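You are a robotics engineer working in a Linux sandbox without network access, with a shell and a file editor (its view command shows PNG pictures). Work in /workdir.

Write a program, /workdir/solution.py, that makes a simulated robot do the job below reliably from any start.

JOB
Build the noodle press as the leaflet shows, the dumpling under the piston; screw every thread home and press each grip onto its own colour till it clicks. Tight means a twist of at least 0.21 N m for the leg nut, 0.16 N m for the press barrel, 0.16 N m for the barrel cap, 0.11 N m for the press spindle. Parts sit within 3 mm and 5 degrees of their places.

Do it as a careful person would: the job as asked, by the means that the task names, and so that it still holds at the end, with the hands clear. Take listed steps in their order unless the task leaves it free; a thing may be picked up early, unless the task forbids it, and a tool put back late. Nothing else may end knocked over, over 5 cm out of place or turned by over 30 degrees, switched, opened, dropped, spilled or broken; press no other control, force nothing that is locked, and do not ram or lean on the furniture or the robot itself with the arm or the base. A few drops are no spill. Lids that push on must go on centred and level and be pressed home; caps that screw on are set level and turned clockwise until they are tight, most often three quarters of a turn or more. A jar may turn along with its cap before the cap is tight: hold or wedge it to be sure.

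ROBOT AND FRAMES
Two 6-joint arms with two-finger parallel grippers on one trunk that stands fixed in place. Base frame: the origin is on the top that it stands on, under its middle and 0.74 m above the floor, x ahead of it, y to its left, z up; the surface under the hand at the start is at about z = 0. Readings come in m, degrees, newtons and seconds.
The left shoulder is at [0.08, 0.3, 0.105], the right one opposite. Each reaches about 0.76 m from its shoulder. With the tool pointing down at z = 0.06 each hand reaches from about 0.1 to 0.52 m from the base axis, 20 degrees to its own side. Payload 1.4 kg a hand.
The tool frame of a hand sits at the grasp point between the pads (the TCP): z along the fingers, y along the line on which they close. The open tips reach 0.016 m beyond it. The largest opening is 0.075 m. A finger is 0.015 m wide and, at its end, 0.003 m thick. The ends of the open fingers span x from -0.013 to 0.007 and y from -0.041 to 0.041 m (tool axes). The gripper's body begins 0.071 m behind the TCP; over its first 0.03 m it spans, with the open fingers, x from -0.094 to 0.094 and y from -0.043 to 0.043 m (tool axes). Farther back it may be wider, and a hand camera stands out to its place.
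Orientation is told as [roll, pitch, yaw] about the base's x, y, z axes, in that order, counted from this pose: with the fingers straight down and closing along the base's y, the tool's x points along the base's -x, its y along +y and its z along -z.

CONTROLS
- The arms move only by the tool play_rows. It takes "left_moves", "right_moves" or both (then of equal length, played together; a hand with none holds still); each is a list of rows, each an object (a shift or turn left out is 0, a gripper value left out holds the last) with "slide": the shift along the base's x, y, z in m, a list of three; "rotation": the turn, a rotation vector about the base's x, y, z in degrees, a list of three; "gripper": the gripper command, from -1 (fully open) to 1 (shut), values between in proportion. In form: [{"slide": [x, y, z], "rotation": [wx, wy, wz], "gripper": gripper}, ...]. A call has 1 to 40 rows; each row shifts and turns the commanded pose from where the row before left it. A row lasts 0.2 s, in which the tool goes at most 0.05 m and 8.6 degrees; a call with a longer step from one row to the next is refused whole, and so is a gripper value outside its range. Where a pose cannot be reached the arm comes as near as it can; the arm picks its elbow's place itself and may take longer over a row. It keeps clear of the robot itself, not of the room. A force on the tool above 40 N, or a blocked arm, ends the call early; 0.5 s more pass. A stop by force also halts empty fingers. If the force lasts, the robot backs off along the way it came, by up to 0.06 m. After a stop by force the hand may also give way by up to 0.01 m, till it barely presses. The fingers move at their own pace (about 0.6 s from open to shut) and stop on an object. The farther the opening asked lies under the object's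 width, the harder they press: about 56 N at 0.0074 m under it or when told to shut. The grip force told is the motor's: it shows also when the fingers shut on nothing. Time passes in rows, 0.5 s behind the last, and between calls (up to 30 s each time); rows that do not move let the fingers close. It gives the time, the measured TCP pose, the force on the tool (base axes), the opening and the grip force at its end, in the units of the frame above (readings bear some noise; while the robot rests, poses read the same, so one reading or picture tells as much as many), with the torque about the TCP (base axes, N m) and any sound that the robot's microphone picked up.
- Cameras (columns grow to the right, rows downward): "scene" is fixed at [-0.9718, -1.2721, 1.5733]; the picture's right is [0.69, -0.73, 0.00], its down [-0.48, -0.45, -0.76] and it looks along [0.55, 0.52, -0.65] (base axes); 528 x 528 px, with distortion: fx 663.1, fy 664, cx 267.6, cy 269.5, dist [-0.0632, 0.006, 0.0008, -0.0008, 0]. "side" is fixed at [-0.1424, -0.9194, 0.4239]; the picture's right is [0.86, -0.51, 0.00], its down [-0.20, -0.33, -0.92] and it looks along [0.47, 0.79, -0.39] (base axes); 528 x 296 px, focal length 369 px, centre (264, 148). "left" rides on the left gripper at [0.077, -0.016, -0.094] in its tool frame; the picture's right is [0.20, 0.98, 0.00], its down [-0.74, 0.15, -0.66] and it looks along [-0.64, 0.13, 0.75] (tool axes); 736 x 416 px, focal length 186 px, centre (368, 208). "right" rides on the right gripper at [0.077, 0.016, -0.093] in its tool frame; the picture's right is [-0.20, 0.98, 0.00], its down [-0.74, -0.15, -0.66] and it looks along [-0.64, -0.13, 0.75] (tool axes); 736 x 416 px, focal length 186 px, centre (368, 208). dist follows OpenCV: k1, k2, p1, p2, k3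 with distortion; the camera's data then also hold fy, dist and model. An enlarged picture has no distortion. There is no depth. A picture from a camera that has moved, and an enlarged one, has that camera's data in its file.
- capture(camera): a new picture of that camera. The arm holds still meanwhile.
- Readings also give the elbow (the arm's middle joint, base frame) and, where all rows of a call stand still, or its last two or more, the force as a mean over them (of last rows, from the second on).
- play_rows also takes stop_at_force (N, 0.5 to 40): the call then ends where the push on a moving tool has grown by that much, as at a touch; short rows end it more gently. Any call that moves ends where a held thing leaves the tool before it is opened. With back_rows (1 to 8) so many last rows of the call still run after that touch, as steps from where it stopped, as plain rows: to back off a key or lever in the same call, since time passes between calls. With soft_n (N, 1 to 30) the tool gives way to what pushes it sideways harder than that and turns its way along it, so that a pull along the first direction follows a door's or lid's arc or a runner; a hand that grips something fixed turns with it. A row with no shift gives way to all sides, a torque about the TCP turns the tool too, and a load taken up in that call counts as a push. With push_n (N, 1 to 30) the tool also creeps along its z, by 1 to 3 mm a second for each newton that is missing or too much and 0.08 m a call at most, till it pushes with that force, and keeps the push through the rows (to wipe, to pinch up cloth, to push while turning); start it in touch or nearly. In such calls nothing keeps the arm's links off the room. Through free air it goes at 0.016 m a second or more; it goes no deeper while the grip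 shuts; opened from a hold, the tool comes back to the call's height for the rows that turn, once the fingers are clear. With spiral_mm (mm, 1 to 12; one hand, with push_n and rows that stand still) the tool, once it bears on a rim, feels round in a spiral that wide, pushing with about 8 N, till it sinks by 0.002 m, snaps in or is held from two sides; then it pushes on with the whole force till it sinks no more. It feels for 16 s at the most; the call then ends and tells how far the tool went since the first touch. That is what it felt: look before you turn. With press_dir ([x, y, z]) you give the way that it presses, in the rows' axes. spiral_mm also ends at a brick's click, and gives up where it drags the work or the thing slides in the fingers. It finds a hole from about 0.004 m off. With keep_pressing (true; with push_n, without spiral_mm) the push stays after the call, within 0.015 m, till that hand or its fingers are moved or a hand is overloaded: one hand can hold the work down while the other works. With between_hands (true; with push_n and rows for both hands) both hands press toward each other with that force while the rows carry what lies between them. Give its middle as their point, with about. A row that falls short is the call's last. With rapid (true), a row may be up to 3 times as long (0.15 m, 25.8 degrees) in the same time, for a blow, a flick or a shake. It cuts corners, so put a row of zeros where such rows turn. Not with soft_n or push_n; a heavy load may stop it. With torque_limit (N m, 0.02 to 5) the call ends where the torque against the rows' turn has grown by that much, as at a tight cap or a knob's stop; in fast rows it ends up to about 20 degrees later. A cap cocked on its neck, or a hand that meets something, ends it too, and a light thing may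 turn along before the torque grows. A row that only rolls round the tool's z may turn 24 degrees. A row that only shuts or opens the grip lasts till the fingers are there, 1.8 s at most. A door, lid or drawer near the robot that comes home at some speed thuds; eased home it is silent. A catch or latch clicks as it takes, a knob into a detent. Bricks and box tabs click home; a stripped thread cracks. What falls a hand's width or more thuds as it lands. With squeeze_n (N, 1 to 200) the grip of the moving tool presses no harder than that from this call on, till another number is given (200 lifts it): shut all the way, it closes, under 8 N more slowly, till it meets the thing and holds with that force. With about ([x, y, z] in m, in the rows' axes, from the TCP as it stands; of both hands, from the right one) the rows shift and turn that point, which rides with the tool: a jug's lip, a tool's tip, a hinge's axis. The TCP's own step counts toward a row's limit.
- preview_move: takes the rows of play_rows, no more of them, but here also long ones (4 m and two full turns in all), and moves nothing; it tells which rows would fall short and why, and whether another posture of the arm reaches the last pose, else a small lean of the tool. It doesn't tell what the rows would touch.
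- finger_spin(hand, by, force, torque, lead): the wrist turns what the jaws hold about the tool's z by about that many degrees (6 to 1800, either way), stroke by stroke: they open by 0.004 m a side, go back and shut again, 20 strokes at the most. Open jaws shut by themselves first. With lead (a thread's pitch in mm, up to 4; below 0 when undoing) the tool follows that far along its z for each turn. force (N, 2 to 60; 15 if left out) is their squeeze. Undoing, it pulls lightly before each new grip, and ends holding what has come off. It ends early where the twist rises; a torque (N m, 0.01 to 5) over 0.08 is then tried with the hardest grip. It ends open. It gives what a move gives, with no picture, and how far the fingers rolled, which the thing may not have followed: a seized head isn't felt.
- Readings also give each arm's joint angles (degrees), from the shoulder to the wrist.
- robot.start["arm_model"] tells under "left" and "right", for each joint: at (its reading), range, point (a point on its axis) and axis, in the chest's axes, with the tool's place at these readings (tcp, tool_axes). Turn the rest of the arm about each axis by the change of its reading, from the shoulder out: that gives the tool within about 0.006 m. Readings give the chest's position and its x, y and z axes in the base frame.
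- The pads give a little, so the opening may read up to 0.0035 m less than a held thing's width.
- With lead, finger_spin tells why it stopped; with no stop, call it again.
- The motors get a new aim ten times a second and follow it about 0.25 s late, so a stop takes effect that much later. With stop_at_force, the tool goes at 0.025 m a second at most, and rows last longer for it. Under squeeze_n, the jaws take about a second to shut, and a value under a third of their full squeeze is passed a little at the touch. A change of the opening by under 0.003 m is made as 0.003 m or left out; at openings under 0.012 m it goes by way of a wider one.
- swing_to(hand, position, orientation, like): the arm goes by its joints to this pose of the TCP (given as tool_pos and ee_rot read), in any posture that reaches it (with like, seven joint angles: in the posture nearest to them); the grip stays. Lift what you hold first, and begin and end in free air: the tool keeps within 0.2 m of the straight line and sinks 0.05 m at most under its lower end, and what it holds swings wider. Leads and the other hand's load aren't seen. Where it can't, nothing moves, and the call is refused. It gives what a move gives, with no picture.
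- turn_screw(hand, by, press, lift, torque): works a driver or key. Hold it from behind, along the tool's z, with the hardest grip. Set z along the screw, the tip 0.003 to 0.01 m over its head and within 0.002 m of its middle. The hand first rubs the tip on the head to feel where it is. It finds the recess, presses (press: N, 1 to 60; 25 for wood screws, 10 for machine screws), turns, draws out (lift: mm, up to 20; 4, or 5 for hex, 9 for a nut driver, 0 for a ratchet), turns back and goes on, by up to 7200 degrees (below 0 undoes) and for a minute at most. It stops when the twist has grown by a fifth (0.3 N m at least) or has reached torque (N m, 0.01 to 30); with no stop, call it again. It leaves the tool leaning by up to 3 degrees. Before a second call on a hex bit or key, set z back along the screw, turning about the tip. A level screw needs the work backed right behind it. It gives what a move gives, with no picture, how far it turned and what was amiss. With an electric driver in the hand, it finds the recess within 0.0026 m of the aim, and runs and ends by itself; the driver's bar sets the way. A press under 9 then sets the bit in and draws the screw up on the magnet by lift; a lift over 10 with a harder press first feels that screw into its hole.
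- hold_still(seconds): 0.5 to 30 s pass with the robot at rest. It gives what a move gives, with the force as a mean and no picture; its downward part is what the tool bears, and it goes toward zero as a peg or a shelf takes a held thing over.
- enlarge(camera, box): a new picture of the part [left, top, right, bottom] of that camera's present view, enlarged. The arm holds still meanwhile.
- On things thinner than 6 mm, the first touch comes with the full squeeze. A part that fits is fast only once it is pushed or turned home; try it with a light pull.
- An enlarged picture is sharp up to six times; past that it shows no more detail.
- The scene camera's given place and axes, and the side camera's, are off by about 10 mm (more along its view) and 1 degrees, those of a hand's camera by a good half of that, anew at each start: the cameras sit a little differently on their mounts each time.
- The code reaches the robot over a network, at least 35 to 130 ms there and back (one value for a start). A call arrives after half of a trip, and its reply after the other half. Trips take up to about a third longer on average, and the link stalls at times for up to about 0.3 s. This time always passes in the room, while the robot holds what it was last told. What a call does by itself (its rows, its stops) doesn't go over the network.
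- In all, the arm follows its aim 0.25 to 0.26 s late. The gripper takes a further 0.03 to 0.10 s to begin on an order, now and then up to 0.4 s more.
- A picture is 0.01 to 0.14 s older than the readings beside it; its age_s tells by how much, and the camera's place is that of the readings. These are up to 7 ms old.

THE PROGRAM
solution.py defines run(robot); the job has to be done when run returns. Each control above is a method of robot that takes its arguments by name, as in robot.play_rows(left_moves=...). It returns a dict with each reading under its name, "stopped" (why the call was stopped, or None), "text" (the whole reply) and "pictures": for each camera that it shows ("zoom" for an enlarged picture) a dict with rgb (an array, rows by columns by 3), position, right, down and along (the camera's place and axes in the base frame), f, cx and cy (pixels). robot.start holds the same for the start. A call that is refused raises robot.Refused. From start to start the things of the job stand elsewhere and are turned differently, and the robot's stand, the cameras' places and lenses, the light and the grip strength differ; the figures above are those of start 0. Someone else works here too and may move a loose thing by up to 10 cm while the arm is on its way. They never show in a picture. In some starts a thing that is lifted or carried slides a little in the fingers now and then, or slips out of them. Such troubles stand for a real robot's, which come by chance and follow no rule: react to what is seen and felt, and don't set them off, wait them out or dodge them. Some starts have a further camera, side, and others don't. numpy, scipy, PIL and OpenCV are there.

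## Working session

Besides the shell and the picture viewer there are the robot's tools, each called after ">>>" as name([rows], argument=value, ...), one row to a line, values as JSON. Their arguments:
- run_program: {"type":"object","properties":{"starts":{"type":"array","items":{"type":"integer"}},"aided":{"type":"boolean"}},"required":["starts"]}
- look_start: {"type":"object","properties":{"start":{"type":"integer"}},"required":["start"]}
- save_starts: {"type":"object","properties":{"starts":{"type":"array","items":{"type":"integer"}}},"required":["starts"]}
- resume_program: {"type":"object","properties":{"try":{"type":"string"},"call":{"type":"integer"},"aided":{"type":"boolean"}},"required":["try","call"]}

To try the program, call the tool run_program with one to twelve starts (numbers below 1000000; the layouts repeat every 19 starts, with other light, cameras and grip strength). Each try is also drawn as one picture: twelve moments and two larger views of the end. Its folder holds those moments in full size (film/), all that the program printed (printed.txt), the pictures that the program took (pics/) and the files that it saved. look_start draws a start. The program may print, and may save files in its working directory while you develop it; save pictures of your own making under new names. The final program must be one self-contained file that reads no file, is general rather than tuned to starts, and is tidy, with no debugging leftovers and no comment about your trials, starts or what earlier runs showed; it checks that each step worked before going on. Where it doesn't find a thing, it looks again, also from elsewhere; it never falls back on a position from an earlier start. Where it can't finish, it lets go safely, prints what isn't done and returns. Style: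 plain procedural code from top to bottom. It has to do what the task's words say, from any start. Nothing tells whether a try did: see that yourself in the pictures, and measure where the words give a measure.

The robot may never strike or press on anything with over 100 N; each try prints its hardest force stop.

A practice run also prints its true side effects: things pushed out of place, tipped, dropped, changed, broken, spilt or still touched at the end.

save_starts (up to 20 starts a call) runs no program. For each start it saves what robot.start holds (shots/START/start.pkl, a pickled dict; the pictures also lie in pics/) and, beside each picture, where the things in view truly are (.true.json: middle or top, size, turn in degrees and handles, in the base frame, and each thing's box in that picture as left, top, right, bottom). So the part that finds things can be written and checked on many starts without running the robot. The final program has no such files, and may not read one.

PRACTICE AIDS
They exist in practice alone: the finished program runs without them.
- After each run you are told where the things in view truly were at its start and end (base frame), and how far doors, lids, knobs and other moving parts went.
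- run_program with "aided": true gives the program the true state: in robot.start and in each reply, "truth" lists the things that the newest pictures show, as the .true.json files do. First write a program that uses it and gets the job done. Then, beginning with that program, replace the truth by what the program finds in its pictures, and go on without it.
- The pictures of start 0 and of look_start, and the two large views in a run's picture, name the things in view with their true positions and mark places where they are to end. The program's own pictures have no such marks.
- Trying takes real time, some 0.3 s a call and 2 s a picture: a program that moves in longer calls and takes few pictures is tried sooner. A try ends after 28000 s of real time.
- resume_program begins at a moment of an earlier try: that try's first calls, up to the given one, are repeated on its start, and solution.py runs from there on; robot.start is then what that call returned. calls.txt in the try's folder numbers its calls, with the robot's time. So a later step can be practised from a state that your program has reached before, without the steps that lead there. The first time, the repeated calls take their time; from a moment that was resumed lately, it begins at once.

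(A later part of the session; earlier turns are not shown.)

```bash
cd /workdir && wc -l src/*.py && cat src/pa_job.py
```

```text
   154 src/p1_arm.py
   238 src/p2_shapes.py
   179 src/p3_belief.py
   281 src/p4_sight.py
   296 src/p5_motion.py
   487 src/p6_finding.py
   482 src/p7_handling.py
   141 src/p8_fitting.py
   159 src/p9_screwing.py
   299 src/pa_job.py
  2716 total


# ---------------------------------------------------------------- the job

STEPS = (  # the leaflet's order: each part, what it goes on, and its seat's height there in mm
    ("dish", "base", 14), ("leg 1", "base", 14), ("leg 2", "base", 14), ("leg 3", "base", 14), ("plate", "base", 84.4),
    ("nut 1", "leg 1", 80.4), ("nut 2", "leg 2", 80.4), ("nut 3", "leg 3", 80.4), ("die", "plate", 10),
    ("barrel", "plate", 10), ("dumpling", "barrel", 3), ("piston", "barrel", 39), ("cap", "barrel", 68),
    ("spindle", "cap", 6), ("red grip", "spindle", 61.3), ("green grip", "spindle", 61.3))
PINCH_GAP = 0.06
PINCHED = 0.0364
TOPPLING = 0.052  # the cap can't rest on its side: to be turned over it is let go aslant, this high over the table
HANDY = 1.7
ATTEMPTS = 12


def seats_of(name, height):
    """The poses in its holder's frame at which the part is in place."""
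    if "grip" in name:
        return pose([PIN_X[name.split()[0]] * MM, 0, height * MM]) @ likenesses(name)
    if "leg" not in name:
        return raised(height * MM) @ likenesses("nut" if name in ("spindle", "dumpling") else name)
    sockets = spin(2, LEG_ANGLES) @ pose([0.08, 0, height * MM])
    taken = [belief["value"][other][:2, 3] for other in rig["done"] if "leg" in other]
    return np.concatenate([socket @ likenesses(name) for socket in sockets
                           if all(length(socket[:2, 3] - place) > 0.03 for place in taken)])


def seat_under(name, holder, seats):
    """The seat on which the part sits, or in whose thread; None if it is elsewhere."""
    offsets = inverse(where(holder) @ seats) @ where(name)
    best = np.argmin(length(offsets[:, :3, 3]) + 0.01 * np.abs(heading(offsets)))
    centred = length(offsets[best, :2, 3]) < (4 if name in ("dish", "dumpling") else 2.5) * MM
    highest = ENTRIES[kind_of(name)][0] + (2.5 if name == "spindle" else 0.5) if kind_of(name) in THREADS else 10 if "grip" in name else 2.5
    entered = offsets[best, 2, 3] < highest * MM
    return seats[best] if centred and entered and lean(offsets[best]) < 5 * DEG else None


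def goals_of(name, holder, seats):
    """Where the hand has to take the part, from how far above it comes, and how far it then has to turn it."""
    mouth, release = ENTRIES[kind_of(name)][:2]
    sweep = {"nut": 30, "barrel": 60, "cap": 60, "spindle": 30}.get(kind_of(name), 0) * DEG
    return where(holder) @ seats @ raised(release * MM), (mouth - release + 12) * MM, sweep


def plan_from(name, frame, goals):
    """The plan to take the part to the goals, if it lay at this pose."""
    value, parent = belief["value"][name], belief["parent"][name]
    belief["value"][name], belief["parent"][name] = frame, None
    plan = plan_move(name, *goals)
    belief["value"][name], belief["parent"][name] = value, parent
    return plan


def handy_rests(name, goals, limit):
    """Poses on the table, each with those that look the same, from which the part can be taken handily to the goals."""
    places = free_places(name, [nearest_arm(middle_of(name)), nearest_arm(where("base")[:3, 3])])
    fallen = lean(where(name) @ likenesses(name)).min() > 25 * DEG
    tips = [tip for tip in TIPS[kind_of(name)] if tip == 0 or fallen and tip * DEG < max(100 * DEG, lean(where(name)) + 0.3)]
    tips = tips or TIPS[kind_of(name)]
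    for number, place in enumerate(places[:80:2]):
        rests = [frame for tip, frame in resting_poses(name, True) if tip == tips[number % len(tips)]]
        rest = rests[chance.integers(len(rests))]
        onward = plan_from(name, pose(place) @ rest, goals)
        if onward and onward["placing"] < min(limit, HANDY + 0.1 * number) and onward["cost"] < 2 * HANDY + 0.1 * number:
            leans = (0, -9, 9) if lean(rest) > 45 * DEG and name != "spindle" else (0,)
            frames = [pose(place) @ on_table(name, pose(axes=rest[:3, :3]) @ spin(0, one * DEG)) for one in leans]
            if name == "cap" and lean(where(name)) > 120 * DEG > lean(rest):
                frames = pose(place + TOPPLING * UP) @ spin(2, np.arange(0, 360, 30) * DEG) @ on_table(name, spin(0, 57 * DEG))
            yield np.concatenate([frame @ likenesses(name) for frame in frames])


def plan_shift(name, goals, limit, depth=2):
    """A plan, with its poses, to set the part down where it can be taken on to the goals, if need be by more shifts."""
    plans, beyond_reach = [], []
    for _, frames in zip(range(10), handy_rests(name, goals, limit)):
        plan = plan_move(name, frames, 0.02)
        if plan and plan["cost"] < 2 * HANDY:
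            return plan, frames
        plans += [(plan, frames)] if plan else []
        beyond_reach.append(frames)
    if depth and beyond_reach and not plans:
        return plan_shift(name, (np.concatenate(beyond_reach[:3]), 0.02), np.inf, depth - 1)
    return min(plans, key=lambda one: one[0]["cost"], default=(None, None))


def bring(name, holder, seats):
    """Gets the part into a hand and over one of its seats; tells the arm and that seat."""
    plan = plan_move(name, *goals_of(name, holder, seats))
    for shifts in range(4):
        if plan and plan["cost"] + plan["placing"] < (3 + shifts) * HANDY and plan["placing"] < (1 + shifts / 2) * HANDY:
            break
        shift, frames = plan_shift(name, goals_of(name, holder, seats), plan["placing"] - 0.7 if plan else np.inf)
        if shift:
            take(name, shift)
            set_down(shift["side"], name, frames)
        elif plan:
            break
        elif look_from_elsewhere(nearest_arm(middle_of(name)), name) < SEEN:
            lose(name)
            raise Trouble("it is no longer where it was")
        else:
            rescue = plan_rescue(name)
            take(name, rescue)
            put_aside(rescue["side"], name)
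        plan = plan_move(name, *goals_of(name, holder, seats))
    if plan is None:
        raise Trouble("no grasp was found")
    take(name, plan)
    if name == "dumpling" and lean(belief["value"][name]) < np.pi / 2:
        turn_round(name)
    for _ in range(3):
        in_hand = belief["value"][name]
        seat = seats[hover(plan["side"], name, *goals_of(name, holder, seats))]
        look_at_fit(plan["side"], name, holder, seat)
        if length(twist_of(inverse(in_hand) @ belief["value"][name])[3:]) < 8 * DEG:
            break
    return plan["side"], seat


def come_to_pinch(name):
    """Brings a level hand before a grip, to have one finger over it and the other under the bar; tells the arm and grasp."""
    ways = spin(2, np.arange(0, 360, 7.5) * DEG)[:, None] @ spin(0, np.array([90, -90]) * DEG)
    grasps = (raised(10 * MM) @ ways @ pose(-PAD / 2)).reshape(-1, 4, 4)
    paths = pick_poses(name, where(name) @ grasps)[:3]
    costs = np.array([path_cost(side, paths) + crowding(side, paths, PINCH_GAP) for side in SIDES])
    costs += rig["unrest"] * chance.random(costs.shape)
    for arm, way in zip(*np.unravel_index(np.argsort(costs, axis=None)[:20], costs.shape)):
        side = SIDES[arm]
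        if costs[arm, way] < np.inf and permitted(side, paths[::-1, way], PINCH_GAP):
            park(OTHER[side])
            set_gap(side, PINCH_GAP, squeeze_n=200)
            if travel(side, joints_for(side, paths[2, way])):
                return side, grasps[way]
    raise Trouble("the hand can't get at it")


def press_home(name):
    """Squeezes a grip down its pin till it clicks, and with that hold makes sure that the spindle is still tight."""
    side, grasp = come_to_pinch(name)
    grips = [other for other in parts if belief["parent"][other] == "spindle"]
    for back in (0.03, 0.0):
        if max(inspect(side, "spindle", *grips)) < SEEN:
            confirm(side, name)
            raise Trouble("it does not show well")
        slide_to(side, drawn_back(where(name) @ grasp, back), 0.3)
        settle(side, drawn_back(where(name) @ grasp, back), 1 * MM + back / 30)
    set_gap(side, 0)
    if abs(arms[side]["gap"] - PINCHED) < 3 * MM:
        tighten(side, "spindle", 8 * NIP, 0.33)
    set_gap(side, PINCH_GAP)
    doubt(name, spread(0.1, 3, 0.5, 0))
    draw_back(side)
    confirm(side, name)
    if not rig["clicked"]:
        raise Trouble("it did not click")


def put_in(name, holder, seats):
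    """Takes the part as far into its place as the hand can, and lets go; tells the arm."""
    rig["clicked"] = False
    side, seat = bring(name, holder, seats)
    if "grip" in name and wrong_way_round(side, holder):
        raise Trouble("the pins stand the other way round")
    if not enter(side, name, holder, seat):
        raise Trouble("it did not go in")
    if name == "dumpling":
        settle(side, tool_for(name, where(holder) @ seat @ raised(ENTRIES[name][1] * MM)))
    let_go(side, name, holder)
    doubt("base", spread(0.4, 0, 0, 0.2))
    fall = miss_of(name, where(holder) @ seat)[2] / MM - ENTRIES[kind_of(name)][1]
    doubt(name, spread(3, max(1.5, 0.7 * fall), 2, 2))
    note_coaxial(name, holder, seat)
    if name == "dumpling":
        believe(name, seat, spread(2, 0.5, 0.5, 1), holder)
    if kind_of(name) not in THREADS:
        draw_back(side)
    confirm(side, name)
    return side


def keep_off(name, holder, seats):
    """While a part is missing, keeps the hands high over the table and away from where it may stand on the press."""
    model, missing = SHAPES[kind_of(name)], name not in parts
    middles = apply(where(holder) @ seats @ raised(ENTRIES[kind_of(name)][1] * MM), model["middle"])
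    rig["unseen"] = [np.r_[middle, model["radius"]] for middle in np.unique(middles.round(2), axis=0) if missing]
    rig["floor"] = 0.1 * missing


def find_press():
    """Looks where the press stands, which a hand may have dragged; what is built is still where it was put."""
    for name, seated in rig["done"].items():
        turned_on = spin(2, heading(inverse(seated) @ belief["value"][name]))
        believe(name, seated @ turned_on, spread(0.4, 0.4, 0.4, 2), belief["parent"][name])
    for slack in (1.5, 8, 20):
        doubt("base", spread(slack, 0, 0, 0.7 * slack))
        if look_from_elsewhere(nearest_arm(middle_of("base")), "base") > 0.65:
            return


def find(name, holder, seats):
    """Looks for a part that is not where it was: where it may have dropped back or in, then all over the table."""
    last = rig["last seen"].get(name, where("base"))[:3, 3]
    seat = seats[np.argmin(length((where(holder) @ seats)[:, :3, 3] - last))]
    guesses = [(holder, seat @ raised(ENTRIES[kind_of(name)][1] * MM * (kind_of(name) in THREADS)))]
    for parent, frame in guesses + [rig["last rest"][name]] if name in rig["last rest"] else ():
        if name not in parts and length(((where(parent) @ frame)[:3, 3] - last)[:2]) < 0.04:
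            add_part(name, frame, spread(2, 1, 1.5, 3), parent)
            if look_from_elsewhere(nearest_arm(last), name) < SEEN + 0.15:
                del parts[name]
    if name in parts:
        return
    reach, views = 0.1 + 0.12 * rig["unrest"], round(2 + 5 * rig["unrest"])
    if not explore([name], last * [1, 1, 0], reach, views, fallen=True) and not comb(name, last * [1, 1, 0], 3):
        raise Trouble("it was not found")
    side = fresh_view(nearest_arm(middle_of(name)), name)
    match = inspect(side, name)[0] if side else 1.0
    if (inspect(side, name)[0] if side and wrong_way_round(side, name) else match) < SEEN + 0.1:
        del parts[name]
        raise Trouble("what was taken for it is something else")


def recover():
    """Frees both hands after a step that went wrong."""
    for side in SIDES:
        withdraw(side)
        for name in held_by(side):
            put_aside(side, name)


def install(name, holder, height):
    """Does one step of the leaflet, trying again after any trouble; tells whether it is done."""
    for attempt in range(ATTEMPTS):
        rig["unrest"] = 0.4 * attempt
        try:
            if attempt:
                recover()
            if "base" not in parts:
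                rig["floor"] = 0.1
                find_base()
            seats, side = seats_of(name, height), nearest_arm(middle_of("base"))
            keep_off(name, holder, seats)
            if attempt and rig["touched"]:
                find_press()
            rig["touched"] = name in parts and belief["parent"][name] == holder
            if name not in parts:
                find(name, holder, seats)
            elif attempt and belief["parent"][name] == holder:
                doubt(name, spread(1, 1, 1, 2))
                look_from_elsewhere(side, name)
            keep_off(name, holder, seats)
            if seat_under(name, holder, seats) is None:
                side = put_in(name, holder, seats)
            seat = seat_under(name, holder, seats)
            if seat is None:
                raise Trouble("it does not sit in its place")
            if kind_of(name) in THREADS:
                screw_home(side, name, holder, seat)
            if "grip" in name:
                press_home(name)
            rig["done"][name] = belief["value"][name]
            return True
        except Exception as trouble:
            print(f"{name}: {trouble}")
    return False


def leave():
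    """Sets down what is still held and takes both hands away from the press."""
    for _ in range(3):
        try:
            recover()
            if all([park(side) for side in SIDES]):
                return
        except Exception as trouble:
            print(f"leaving: {trouble}")


def get_ready():
    """Takes stock, anew after any trouble; tells whether that worked."""
    for attempt in range(6):
        try:
            if attempt:
                recover()
            take_stock()
            return True
        except Exception as trouble:
            print(f"looking round: {trouble}")
    return False


def run(robot):
    wake(robot)
    for step in STEPS if get_ready() else ():
        if not install(*step) and "grip" not in step[0]:
            break
    leave()
    missing = [name for name, _, _ in STEPS if name not in rig["done"]]
    print("Not done: " + ", ".join(missing) if missing else "The press is built.")
```

```bash
cd /workdir && cat dev/harness.py dev/full.py dev/traced.py dev/build.py
```

```text
import sys, time, pickle, traceback, os
from dbg import *
import eng
H={'n':0,'log':[],'truth':{},'t0':time.time(),'verbose':False,'last':None}
_order=eng.order
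def order(control,**kw):
    t=time.time()
    H['n']+=1
    try: r=_order(control,**kw)
    except Trouble as e: print('   [%d] TROUBLE in order: %s'%(H['n'],e)); raise
    H['wait']=H.get('wait',0)+time.time()-t
    if r.get('truth'): H['truth']=r['truth']
    d={k:v for k,v in r.items() if k not in('pictures',)}
    d['pictures']={c:{a:b for a,b in p.items() if a!='rgb'} for c,p in r.get('pictures',{}).items()}
    H['log'].append((H['n'],control,kw,d))
    if 'left_tool_pos' in r: H['last']=r
    extra=[l for l in r.get('text','').split('\n') if l and not l.startswith(('left_','right_','chest','t:','left joints','right joints','truth','stops so far','hardest press'))] if control not in('capture','enlarge','preview_move') else []
    if extra: print('   [%d] %s'%(H['n'],' | '.join(extra)[:200]))
    return r
eng.order=order
def state(): return dict(belief=belief,parts=list(parts),arms=arms,rig={k:v for k,v in rig.items() if k!='robot'},n=H['n'])
def checkpoint(label):
    pickle.dump(state(),open('ck_%d.pkl'%H['n'],'wb'))
    print('== [%d] %s  sim %.0f real %.0f (waiting %.0f)'%(H['n'],label,H['last']['t'] if H['last'] else 0,time.time()-H['t0'],H.get('wait',0)))
def restore(run,n,robot=None):
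    import glob
    s=pickle.load(open(glob.glob(f'/workdir/runs/{run}*/ck_{n}.pkl')[0],'rb'))
    belief.update(s['belief']); parts.clear(); parts.update({k:SHAPES[kind_of(k)] for k in s['parts']})
    for k in SIDES: arms[k].clear(); arms[k].update(s['arms'][k])
    rig.update(s['rig']); rig['robot']=robot; H['n']=s['n']
    rig.setdefault('table span',np.array([-.33,.33])); rig.setdefault('last seen',{}); rig.setdefault('last rest',{}); rig.setdefault('base astray',False); rig.setdefault('unrest',0); rig.setdefault('done',[]); rig.setdefault('mat',np.zeros((0,3)))
    if robot is not None and 'told' not in arms['left']: note_reading(robot.start); [start_afresh(s) for s in SIDES]
    if robot is not None: note_reading(robot.start); H['last']=robot.start; H['truth']=robot.start.get('truth',[])
    if 'mount 1' not in parts:
        add_part("pole", pose(-ROOT["left"]), FIXED, "left root")
        for number, side in enumerate(SIDES, 1): add_part(f"mount {number}", raised(-ROOT[side][2]), FIXED, side + " root")
def dump(): pickle.dump(H['log'],open('log.pkl','wb'))
def gauge(tr):
    """world <- truth transform from matched parts"""
    A=[];B=[]
    for n in('base','dish','plate','barrel','cap','spindle','die','piston'):
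        if n in parts and n in tr: A.append(tr[n][:2,3]); B.append(where(n)[:2,3])
    A=np.array(A);B=np.array(B)
    k=length(A-B-(A-B)[0])<.04; A=A[k];B=B[k]
    a=A-A.mean(0);b=B-B.mean(0); ang=np.arctan2((a[:,0]*b[:,1]-a[:,1]*b[:,0]).sum(),(a*b).sum()+1e-9)
    return pose([*B.mean(0),0])@spin(2,ang)@pose([*-A.mean(0),0])
def compare(truth):
    tr=truth_poses(truth); G=gauge(tr); print('  gauge',mmdeg(twist_of(G))[[0,1,5]],end=' '); errs=[]
    for n,T in tr.items():
        c=[m for m in parts if kind_of(m)==kind_of(n)]; T=G@T
        if not c: continue
        ax=SHAPES[kind_of(n)]['middle']*[0,0,1]; mid=apply(T,ax); m=min(c,key=lambda m:length(apply(where(m),ax)-mid)); d=(apply(where(m),ax)-mid)/MM
        if length(d)>4: print('OFF',n,d.round(0),end='; ')
        else: errs.append(length(d))
    print('median %.1f'%np.median(errs),'missing:',[n for n in LOOSE_PARTS+('leaflet','spindle') if n not in parts])
def guard(work):
    def run(robot):
        try: work(robot)
        except Exception: traceback.print_exc(file=sys.stdout)
        finally: checkpoint('end'); dump()
    return run
def save(pic,name,**kw): cv2.imwrite(name+'.png',overlay(pic,**kw)[:,:,::-1])
PICS=[]
_track_all=eng.track_all
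def track_all(picture,first=()):
    r=_track_all(picture,first)
    if H.get('show'):
        open('matches.txt','a').write('[%d] '%H['n']+' '.join('%s %.2f'%(k,v) for k,v in r.items() if v is not None)+'\n')
        st=state(); st['belief']=belief|{'cover':belief['cover'].astype(np.float32)}
        pickle.dump((st,{'rgb':cv2.imencode('.jpg',picture['rgb'],[cv2.IMWRITE_JPEG_QUALITY,97])[1],'f':picture['f'],'cx':picture['centre'][0]+.5,'cy':picture['centre'][1]+.5},picture['side']),open('s%04d.pkl'%H['n'],'wb'))
    return r
eng.track_all=track_all
def tell(label,side,name=None,frame=None):
    r=H['last']
    print('[%d] t%.0f %s'%(H['n'],r['t'],label),'F',np.round(r.get(side+'_mean force',r[side+'_wrist_force']),1),'T',np.round(r[side+'_ft_torque'],2),'gap %.1f/%.0fN'%(r[side+'_finger_gap']/MM,r[side+'_finger_force']),'' if name is None else mmdeg(miss_of(name,frame)).round(1))
def truth_of(word):
    return [(t['centre'],t['yaw'],t['tilt'],t['foot_top_z']) for t in H['truth'] if word in t['name']]

def snapshot(path):
    s,shot,side=pickle.load(open(path,'rb'))
    if shot['rgb'].ndim<3: shot['rgb']=cv2.imdecode(shot['rgb'],1); s['belief']['cover']=s['belief']['cover'].astype(float)+1e-11*np.eye(len(s['belief']['cover']))
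    belief.update(s['belief']); parts.clear(); parts.update({k:SHAPES[kind_of(k)] for k in s['parts']})
    for k in SIDES: arms[k].clear(); arms[k].update(s['arms'][k])
    rig.update(s['rig']); return prepare(side,shot)
import sys; sys.path.insert(0,'/workdir/dev')
from traced import *
import contextlib
def run(robot):
    eng.ATTEMPTS=6
    with open('trace.txt','w',buffering=1) as f, contextlib.redirect_stdout(f):
        guard(whole)(robot)
    L=open('trace.txt').read().split('\n')
    keep=[l[:130] for l in L if l and not l.startswith((' ','==','[')) or 'FAILED' in l or 'SLID' in l]
    print('\n'.join(keep[-25:]))
from harness import *
import builtins
def near_truth(name):
    if name not in parts: return []
    return [(t[0][:2],t[1],t[2],t[3][0]) for t in truth_of(kind_of(name).split()[0] if 'grip' in name else kind_of(name)) if length(t[0]-middle_of(name))<.035][:1]
def wrap(fn,before=None,after=None):
    f=getattr(eng,fn)
    def g(*a,**k):
        x=before(*a,**k) if before else None
        r=f(*a,**k)
        if after: after(r,x,*a,**k)
        return r
    setattr(eng,fn,g)
def now(): return '[%d t%.0f]'%(H['n'],H['last']['t'])
def F(side): r=H['last']; return 'F%s T%.2f g%.1f'%(np.round(r[side+'_wrist_force']).astype(int),r[side+'_ft_torque'][2],r[side+'_finger_gap']/MM)
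def rel(name,holder,seat): return mmdeg(miss_of(name,where(holder)@seat)).round(1)[:5] if name in parts else None
wrap('take',lambda name,plan: print(now(),'take',name,plan['side'],'cost %.2f placing %.2f tilt %.0f'%(plan['cost'],plan['placing'],lean(plan['grasp']@DOWNWARD)/DEG),where(name)[:3,3].round(3)))
wrap('set_down',lambda side,name,frames: print(now(),'set down',name))
wrap('look_at_fit',lambda side,name,holder,seat: rel(name,holder,seat),lambda r,x,side,name,holder,seat: print('  ',now(),'fit',x,rel(name,holder,seat),F(side),near_truth(name)))
wrap('enter',None,lambda r,x,side,name,holder,seat: print('  ',now(),'entered' if r else 'NOT ENTERED',rel(name,holder,seat),F(side)))
wrap('wind',None,lambda r,x,side,name,angle,pace,*a,**o: print('  ',now(),'wind %.0f/%.0f tilt %.0f z%.1f'%(r[0]/DEG,angle/DEG,lean(where(side)@DOWNWARD)/DEG,where(name)[2,3]/MM),F(side),near_truth(name)))
wrap('height_in_thread',None,lambda r,x,side,name,holder,seat: print('  ',now(),'height %.1f'%(r/MM)))
wrap('find',lambda name,*a: print(now(),'find',name),lambda r,x,name,*a: print(now(),'found',name,where(name)[:3,3].round(3),'lean %.0f'%(lean(where(name))/DEG),near_truth(name)))
def _done(r,x,name,holder,height):
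    print(now(),'DONE' if r else 'FAILED',name,near_truth(name)); checkpoint(name)
wrap('install',None,_done)
def do(*names):
    for step in STEPS:
        if step[0] in names: assert eng.install(*step)
wrap('lower',None,lambda r,x,side,name,frame: print('  ',now(),'lowered',mmdeg(miss_of(name,frame)).round(1)[:5],F(side),near_truth(name)))
def _stock(r,x):
    compare(H['truth']) if H['truth'] else None; checkpoint('stock')
wrap('take_stock',None,_stock)
_fl=eng.fit_loosely
def _loose(name,picture,dev,*a):
    r=_fl(name,picture,dev,*a)
    if r and abs(dev[0]-.0025)<1e-6: print('  ',now(),'way round',name,'%.2f'%r['match'])
    return r
eng.fit_loosely=_loose
_tk=eng.track
def _track(name,picture):
    v=belief['value'][name]; r=_tk(name,picture)
    if belief['parent'][name] in SIDES:
        d=twist_of(inverse(v)@belief['value'][name])
        if length(d[3:5])>5*DEG or length(d[:3])>4*MM: print('  ',now(),'SLID',name,'%.2f'%r,mmdeg(d).round(1))
    return r
eng.track=_track
def whole(robot):
    H['last']=robot.start; H['truth']=robot.start.get('truth',[]); H['show']=1
    eng.run(robot)

wrap('look_from_elsewhere',None,lambda r,x,side,name: print('  ',now(),'looked from elsewhere',name,'%.2f'%r,near_truth(name)))

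_lr=eng.likely_rests
def _likely(name,picture,spots):
    g=_lr(name,picture,spots)
    st=state(); st['belief']=belief|{'cover':belief['cover'].astype(np.float32)}; st['comb']=(name,spots,H['truth'])
    pickle.dump((st,{'rgb':cv2.imencode('.jpg',picture['rgb'],[cv2.IMWRITE_JPEG_QUALITY,97])[1],'f':picture['f'],'cx':picture['centre'][0]+.5,'cy':picture['centre'][1]+.5},picture['side']),open('c%04d.pkl'%H['n'],'wb'))
    if g[0][0]>.45: print('  ',now(),'comb',['%.2f'%a for a,b in g],g[0][1][:3,3].round(3))
    return g
eng.likely_rests=_likely
def all_truth(name): return [(t[0][:2],t[2],t[3][0]) for t in truth_of(kind_of(name).split()[0] if 'grip' in name else kind_of(name))]
wrap('comb',lambda name,*a: print('  ',now(),'combing; truth',all_truth(name)))
def stress(names,seed=0,sigma=.05):
    rng=np.random.default_rng(seed); left=set(names); _hover=eng.hover
    def hover(side,name,goals,rise,sweep=0.):
        if name in left and rise!=.02:
            left.discard(name); way=reachable_goals(side,name,goals,rise,sweep)[0]
            for _ in range(20):
                if travel(side,joints_for(side,pose([*rng.normal(size=2)*sigma,rise+rng.uniform(.0,.03)])@tool_for(name,goals[way]))): break
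            print(now(),'DROP',name,'at',where(name)[:3,3].round(3),'base',where('base')[:2,3].round(3))
            lose(name); set_gap(side,arms[side]['gap']+.01); raise Trouble('dropped')
        return _hover(side,name,goals,rise,sweep)
    eng.hover=hover

def yaws(): return [t['yaw'] for w in ('press spindle','barrel cap','press barrel','press base') for t in H['truth'] if t['name']==w]
wrap('tighten',lambda side,name,*a: print('  ',now(),'tighten',name,yaws()),lambda r,x,side,name,*a: print('  ',now(),'tightened',r,'twist %.2f'%twist_on(side,name),F(side),yaws()))
wrap('come_to_pinch',None,lambda r,x,name: print('  ',now(),'pinch',name,r[0],yaws(),near_truth(name)))
wrap('wind',None,lambda r,x,side,name,angle,*a,**o: print('  ',now(),'nip %.1f twist %.2f'%(r[0]/DEG,twist_on(side,name)),F(side),yaws()) if name=='spindle' and abs(angle)<4*DEG else 0)

def _print(*a,**k):
    e=sys.exc_info()[1]
    if e is not None and not isinstance(e,Trouble): traceback.print_exc(file=sys.stdout)
    builtins.print(*a,**k)
eng.print=_print

def stress2(names,seed=0,low=.15,high=.9):
    rng=np.random.default_rng(seed); left=H['left']=set(names); _hover=eng.hover
    def hover(side,name,goals,rise,sweep=0.):
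        if name in left and rise!=.02:
            left.discard(name); way=reachable_goals(side,name,goals,rise,sweep)[0]
            corners=next(ways_to(side,joints_for(side,raised(rise)@tool_for(name,goals[way]))))
            path=np.vstack([joint_line(a,b)[1:] for a,b in zip(corners,corners[1:])]); u=rng.uniform(low,high)
            path=path[:max(3,int(u*len(path)))]; rows=rows_through(tell_motors(side,path),.75)
            gap=arms[side]['gap']; rows[-1].update(grip_row(gap+.012)); rows+=[{'slide':[0,0,0]}]*2
            frame=where(name); attach(name,None); lr=rig['last rest'].get(name)
            for k in range(0,len(rows),40): eng.order('play_rows',**{side+'_moves':rows[k:k+40]})
            believe(name,where(side)@inverse(true_chain(side,corners[0])[6])@frame,FIXED); start_afresh(side)
            print(now(),'DROP',name,'u %.2f at'%u,where(name)[:3,3].round(3),'base',where('base')[:2,3].round(3))
            lose(name); rig['last rest'][name]=lr; set_gap(side,0); raise Trouble('dropped')
        return _hover(side,name,goals,rise,sweep)
    eng.hover=hover
def skip_screwing(*kinds):
    f=eng.screw_home
    eng.screw_home=lambda side,name,holder,seat: eng.withdraw(side) if kind_of(name) in kinds else f(side,name,holder,seat)
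wrap('plan_rescue',None,lambda r,x,name: print(now(),'RESCUE',name,r['side'],'%.1f'%r['cost']) or r.update(placing=0))
def go_on():
    f=eng.install
    eng.install=lambda name,holder,h: f(name,holder,h) or kind_of(name) in ('nut','die','dumpling','piston','dish')
def traced_run(robot):
    import contextlib
    with open('trace.txt','w',buffering=1) as f, contextlib.redirect_stdout(f):
        guard(whole)(robot)
    L=open('trace.txt').read().split('\n')
    keep=[l[:130] for l in L if l and not l.startswith((' ','==','[')) and 'dropped' not in l or 'FAILED' in l]
    print('\n'.join(keep[-25:]))
def _hf(side):
    z=[where(side)[2,3]]; f=eng.slide_to
    def s(*a,**k):
        r=f(*a,**k); z.append(where(side)[2,3]); return r
    eng.slide_to=s
    try: r=_holds(side)
    finally: eng.slide_to=f
    print('  ',now(),'pull',r,(np.diff(z)/MM).round(1),F(side),truth_of('press base')); return r
_holds=eng.holds_fast if hasattr(eng,'holds_fast') else None; eng.holds_fast=_hf
import glob, sys
src=''.join(open(f).read() for f in sorted(glob.glob('/workdir/src/p*.py')))
open('/workdir/dev/eng.py','w').write(src)
if 'final' in sys.argv: open('/workdir/solution.py','w').write(src)
print(src.count('\n'),'lines')
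```

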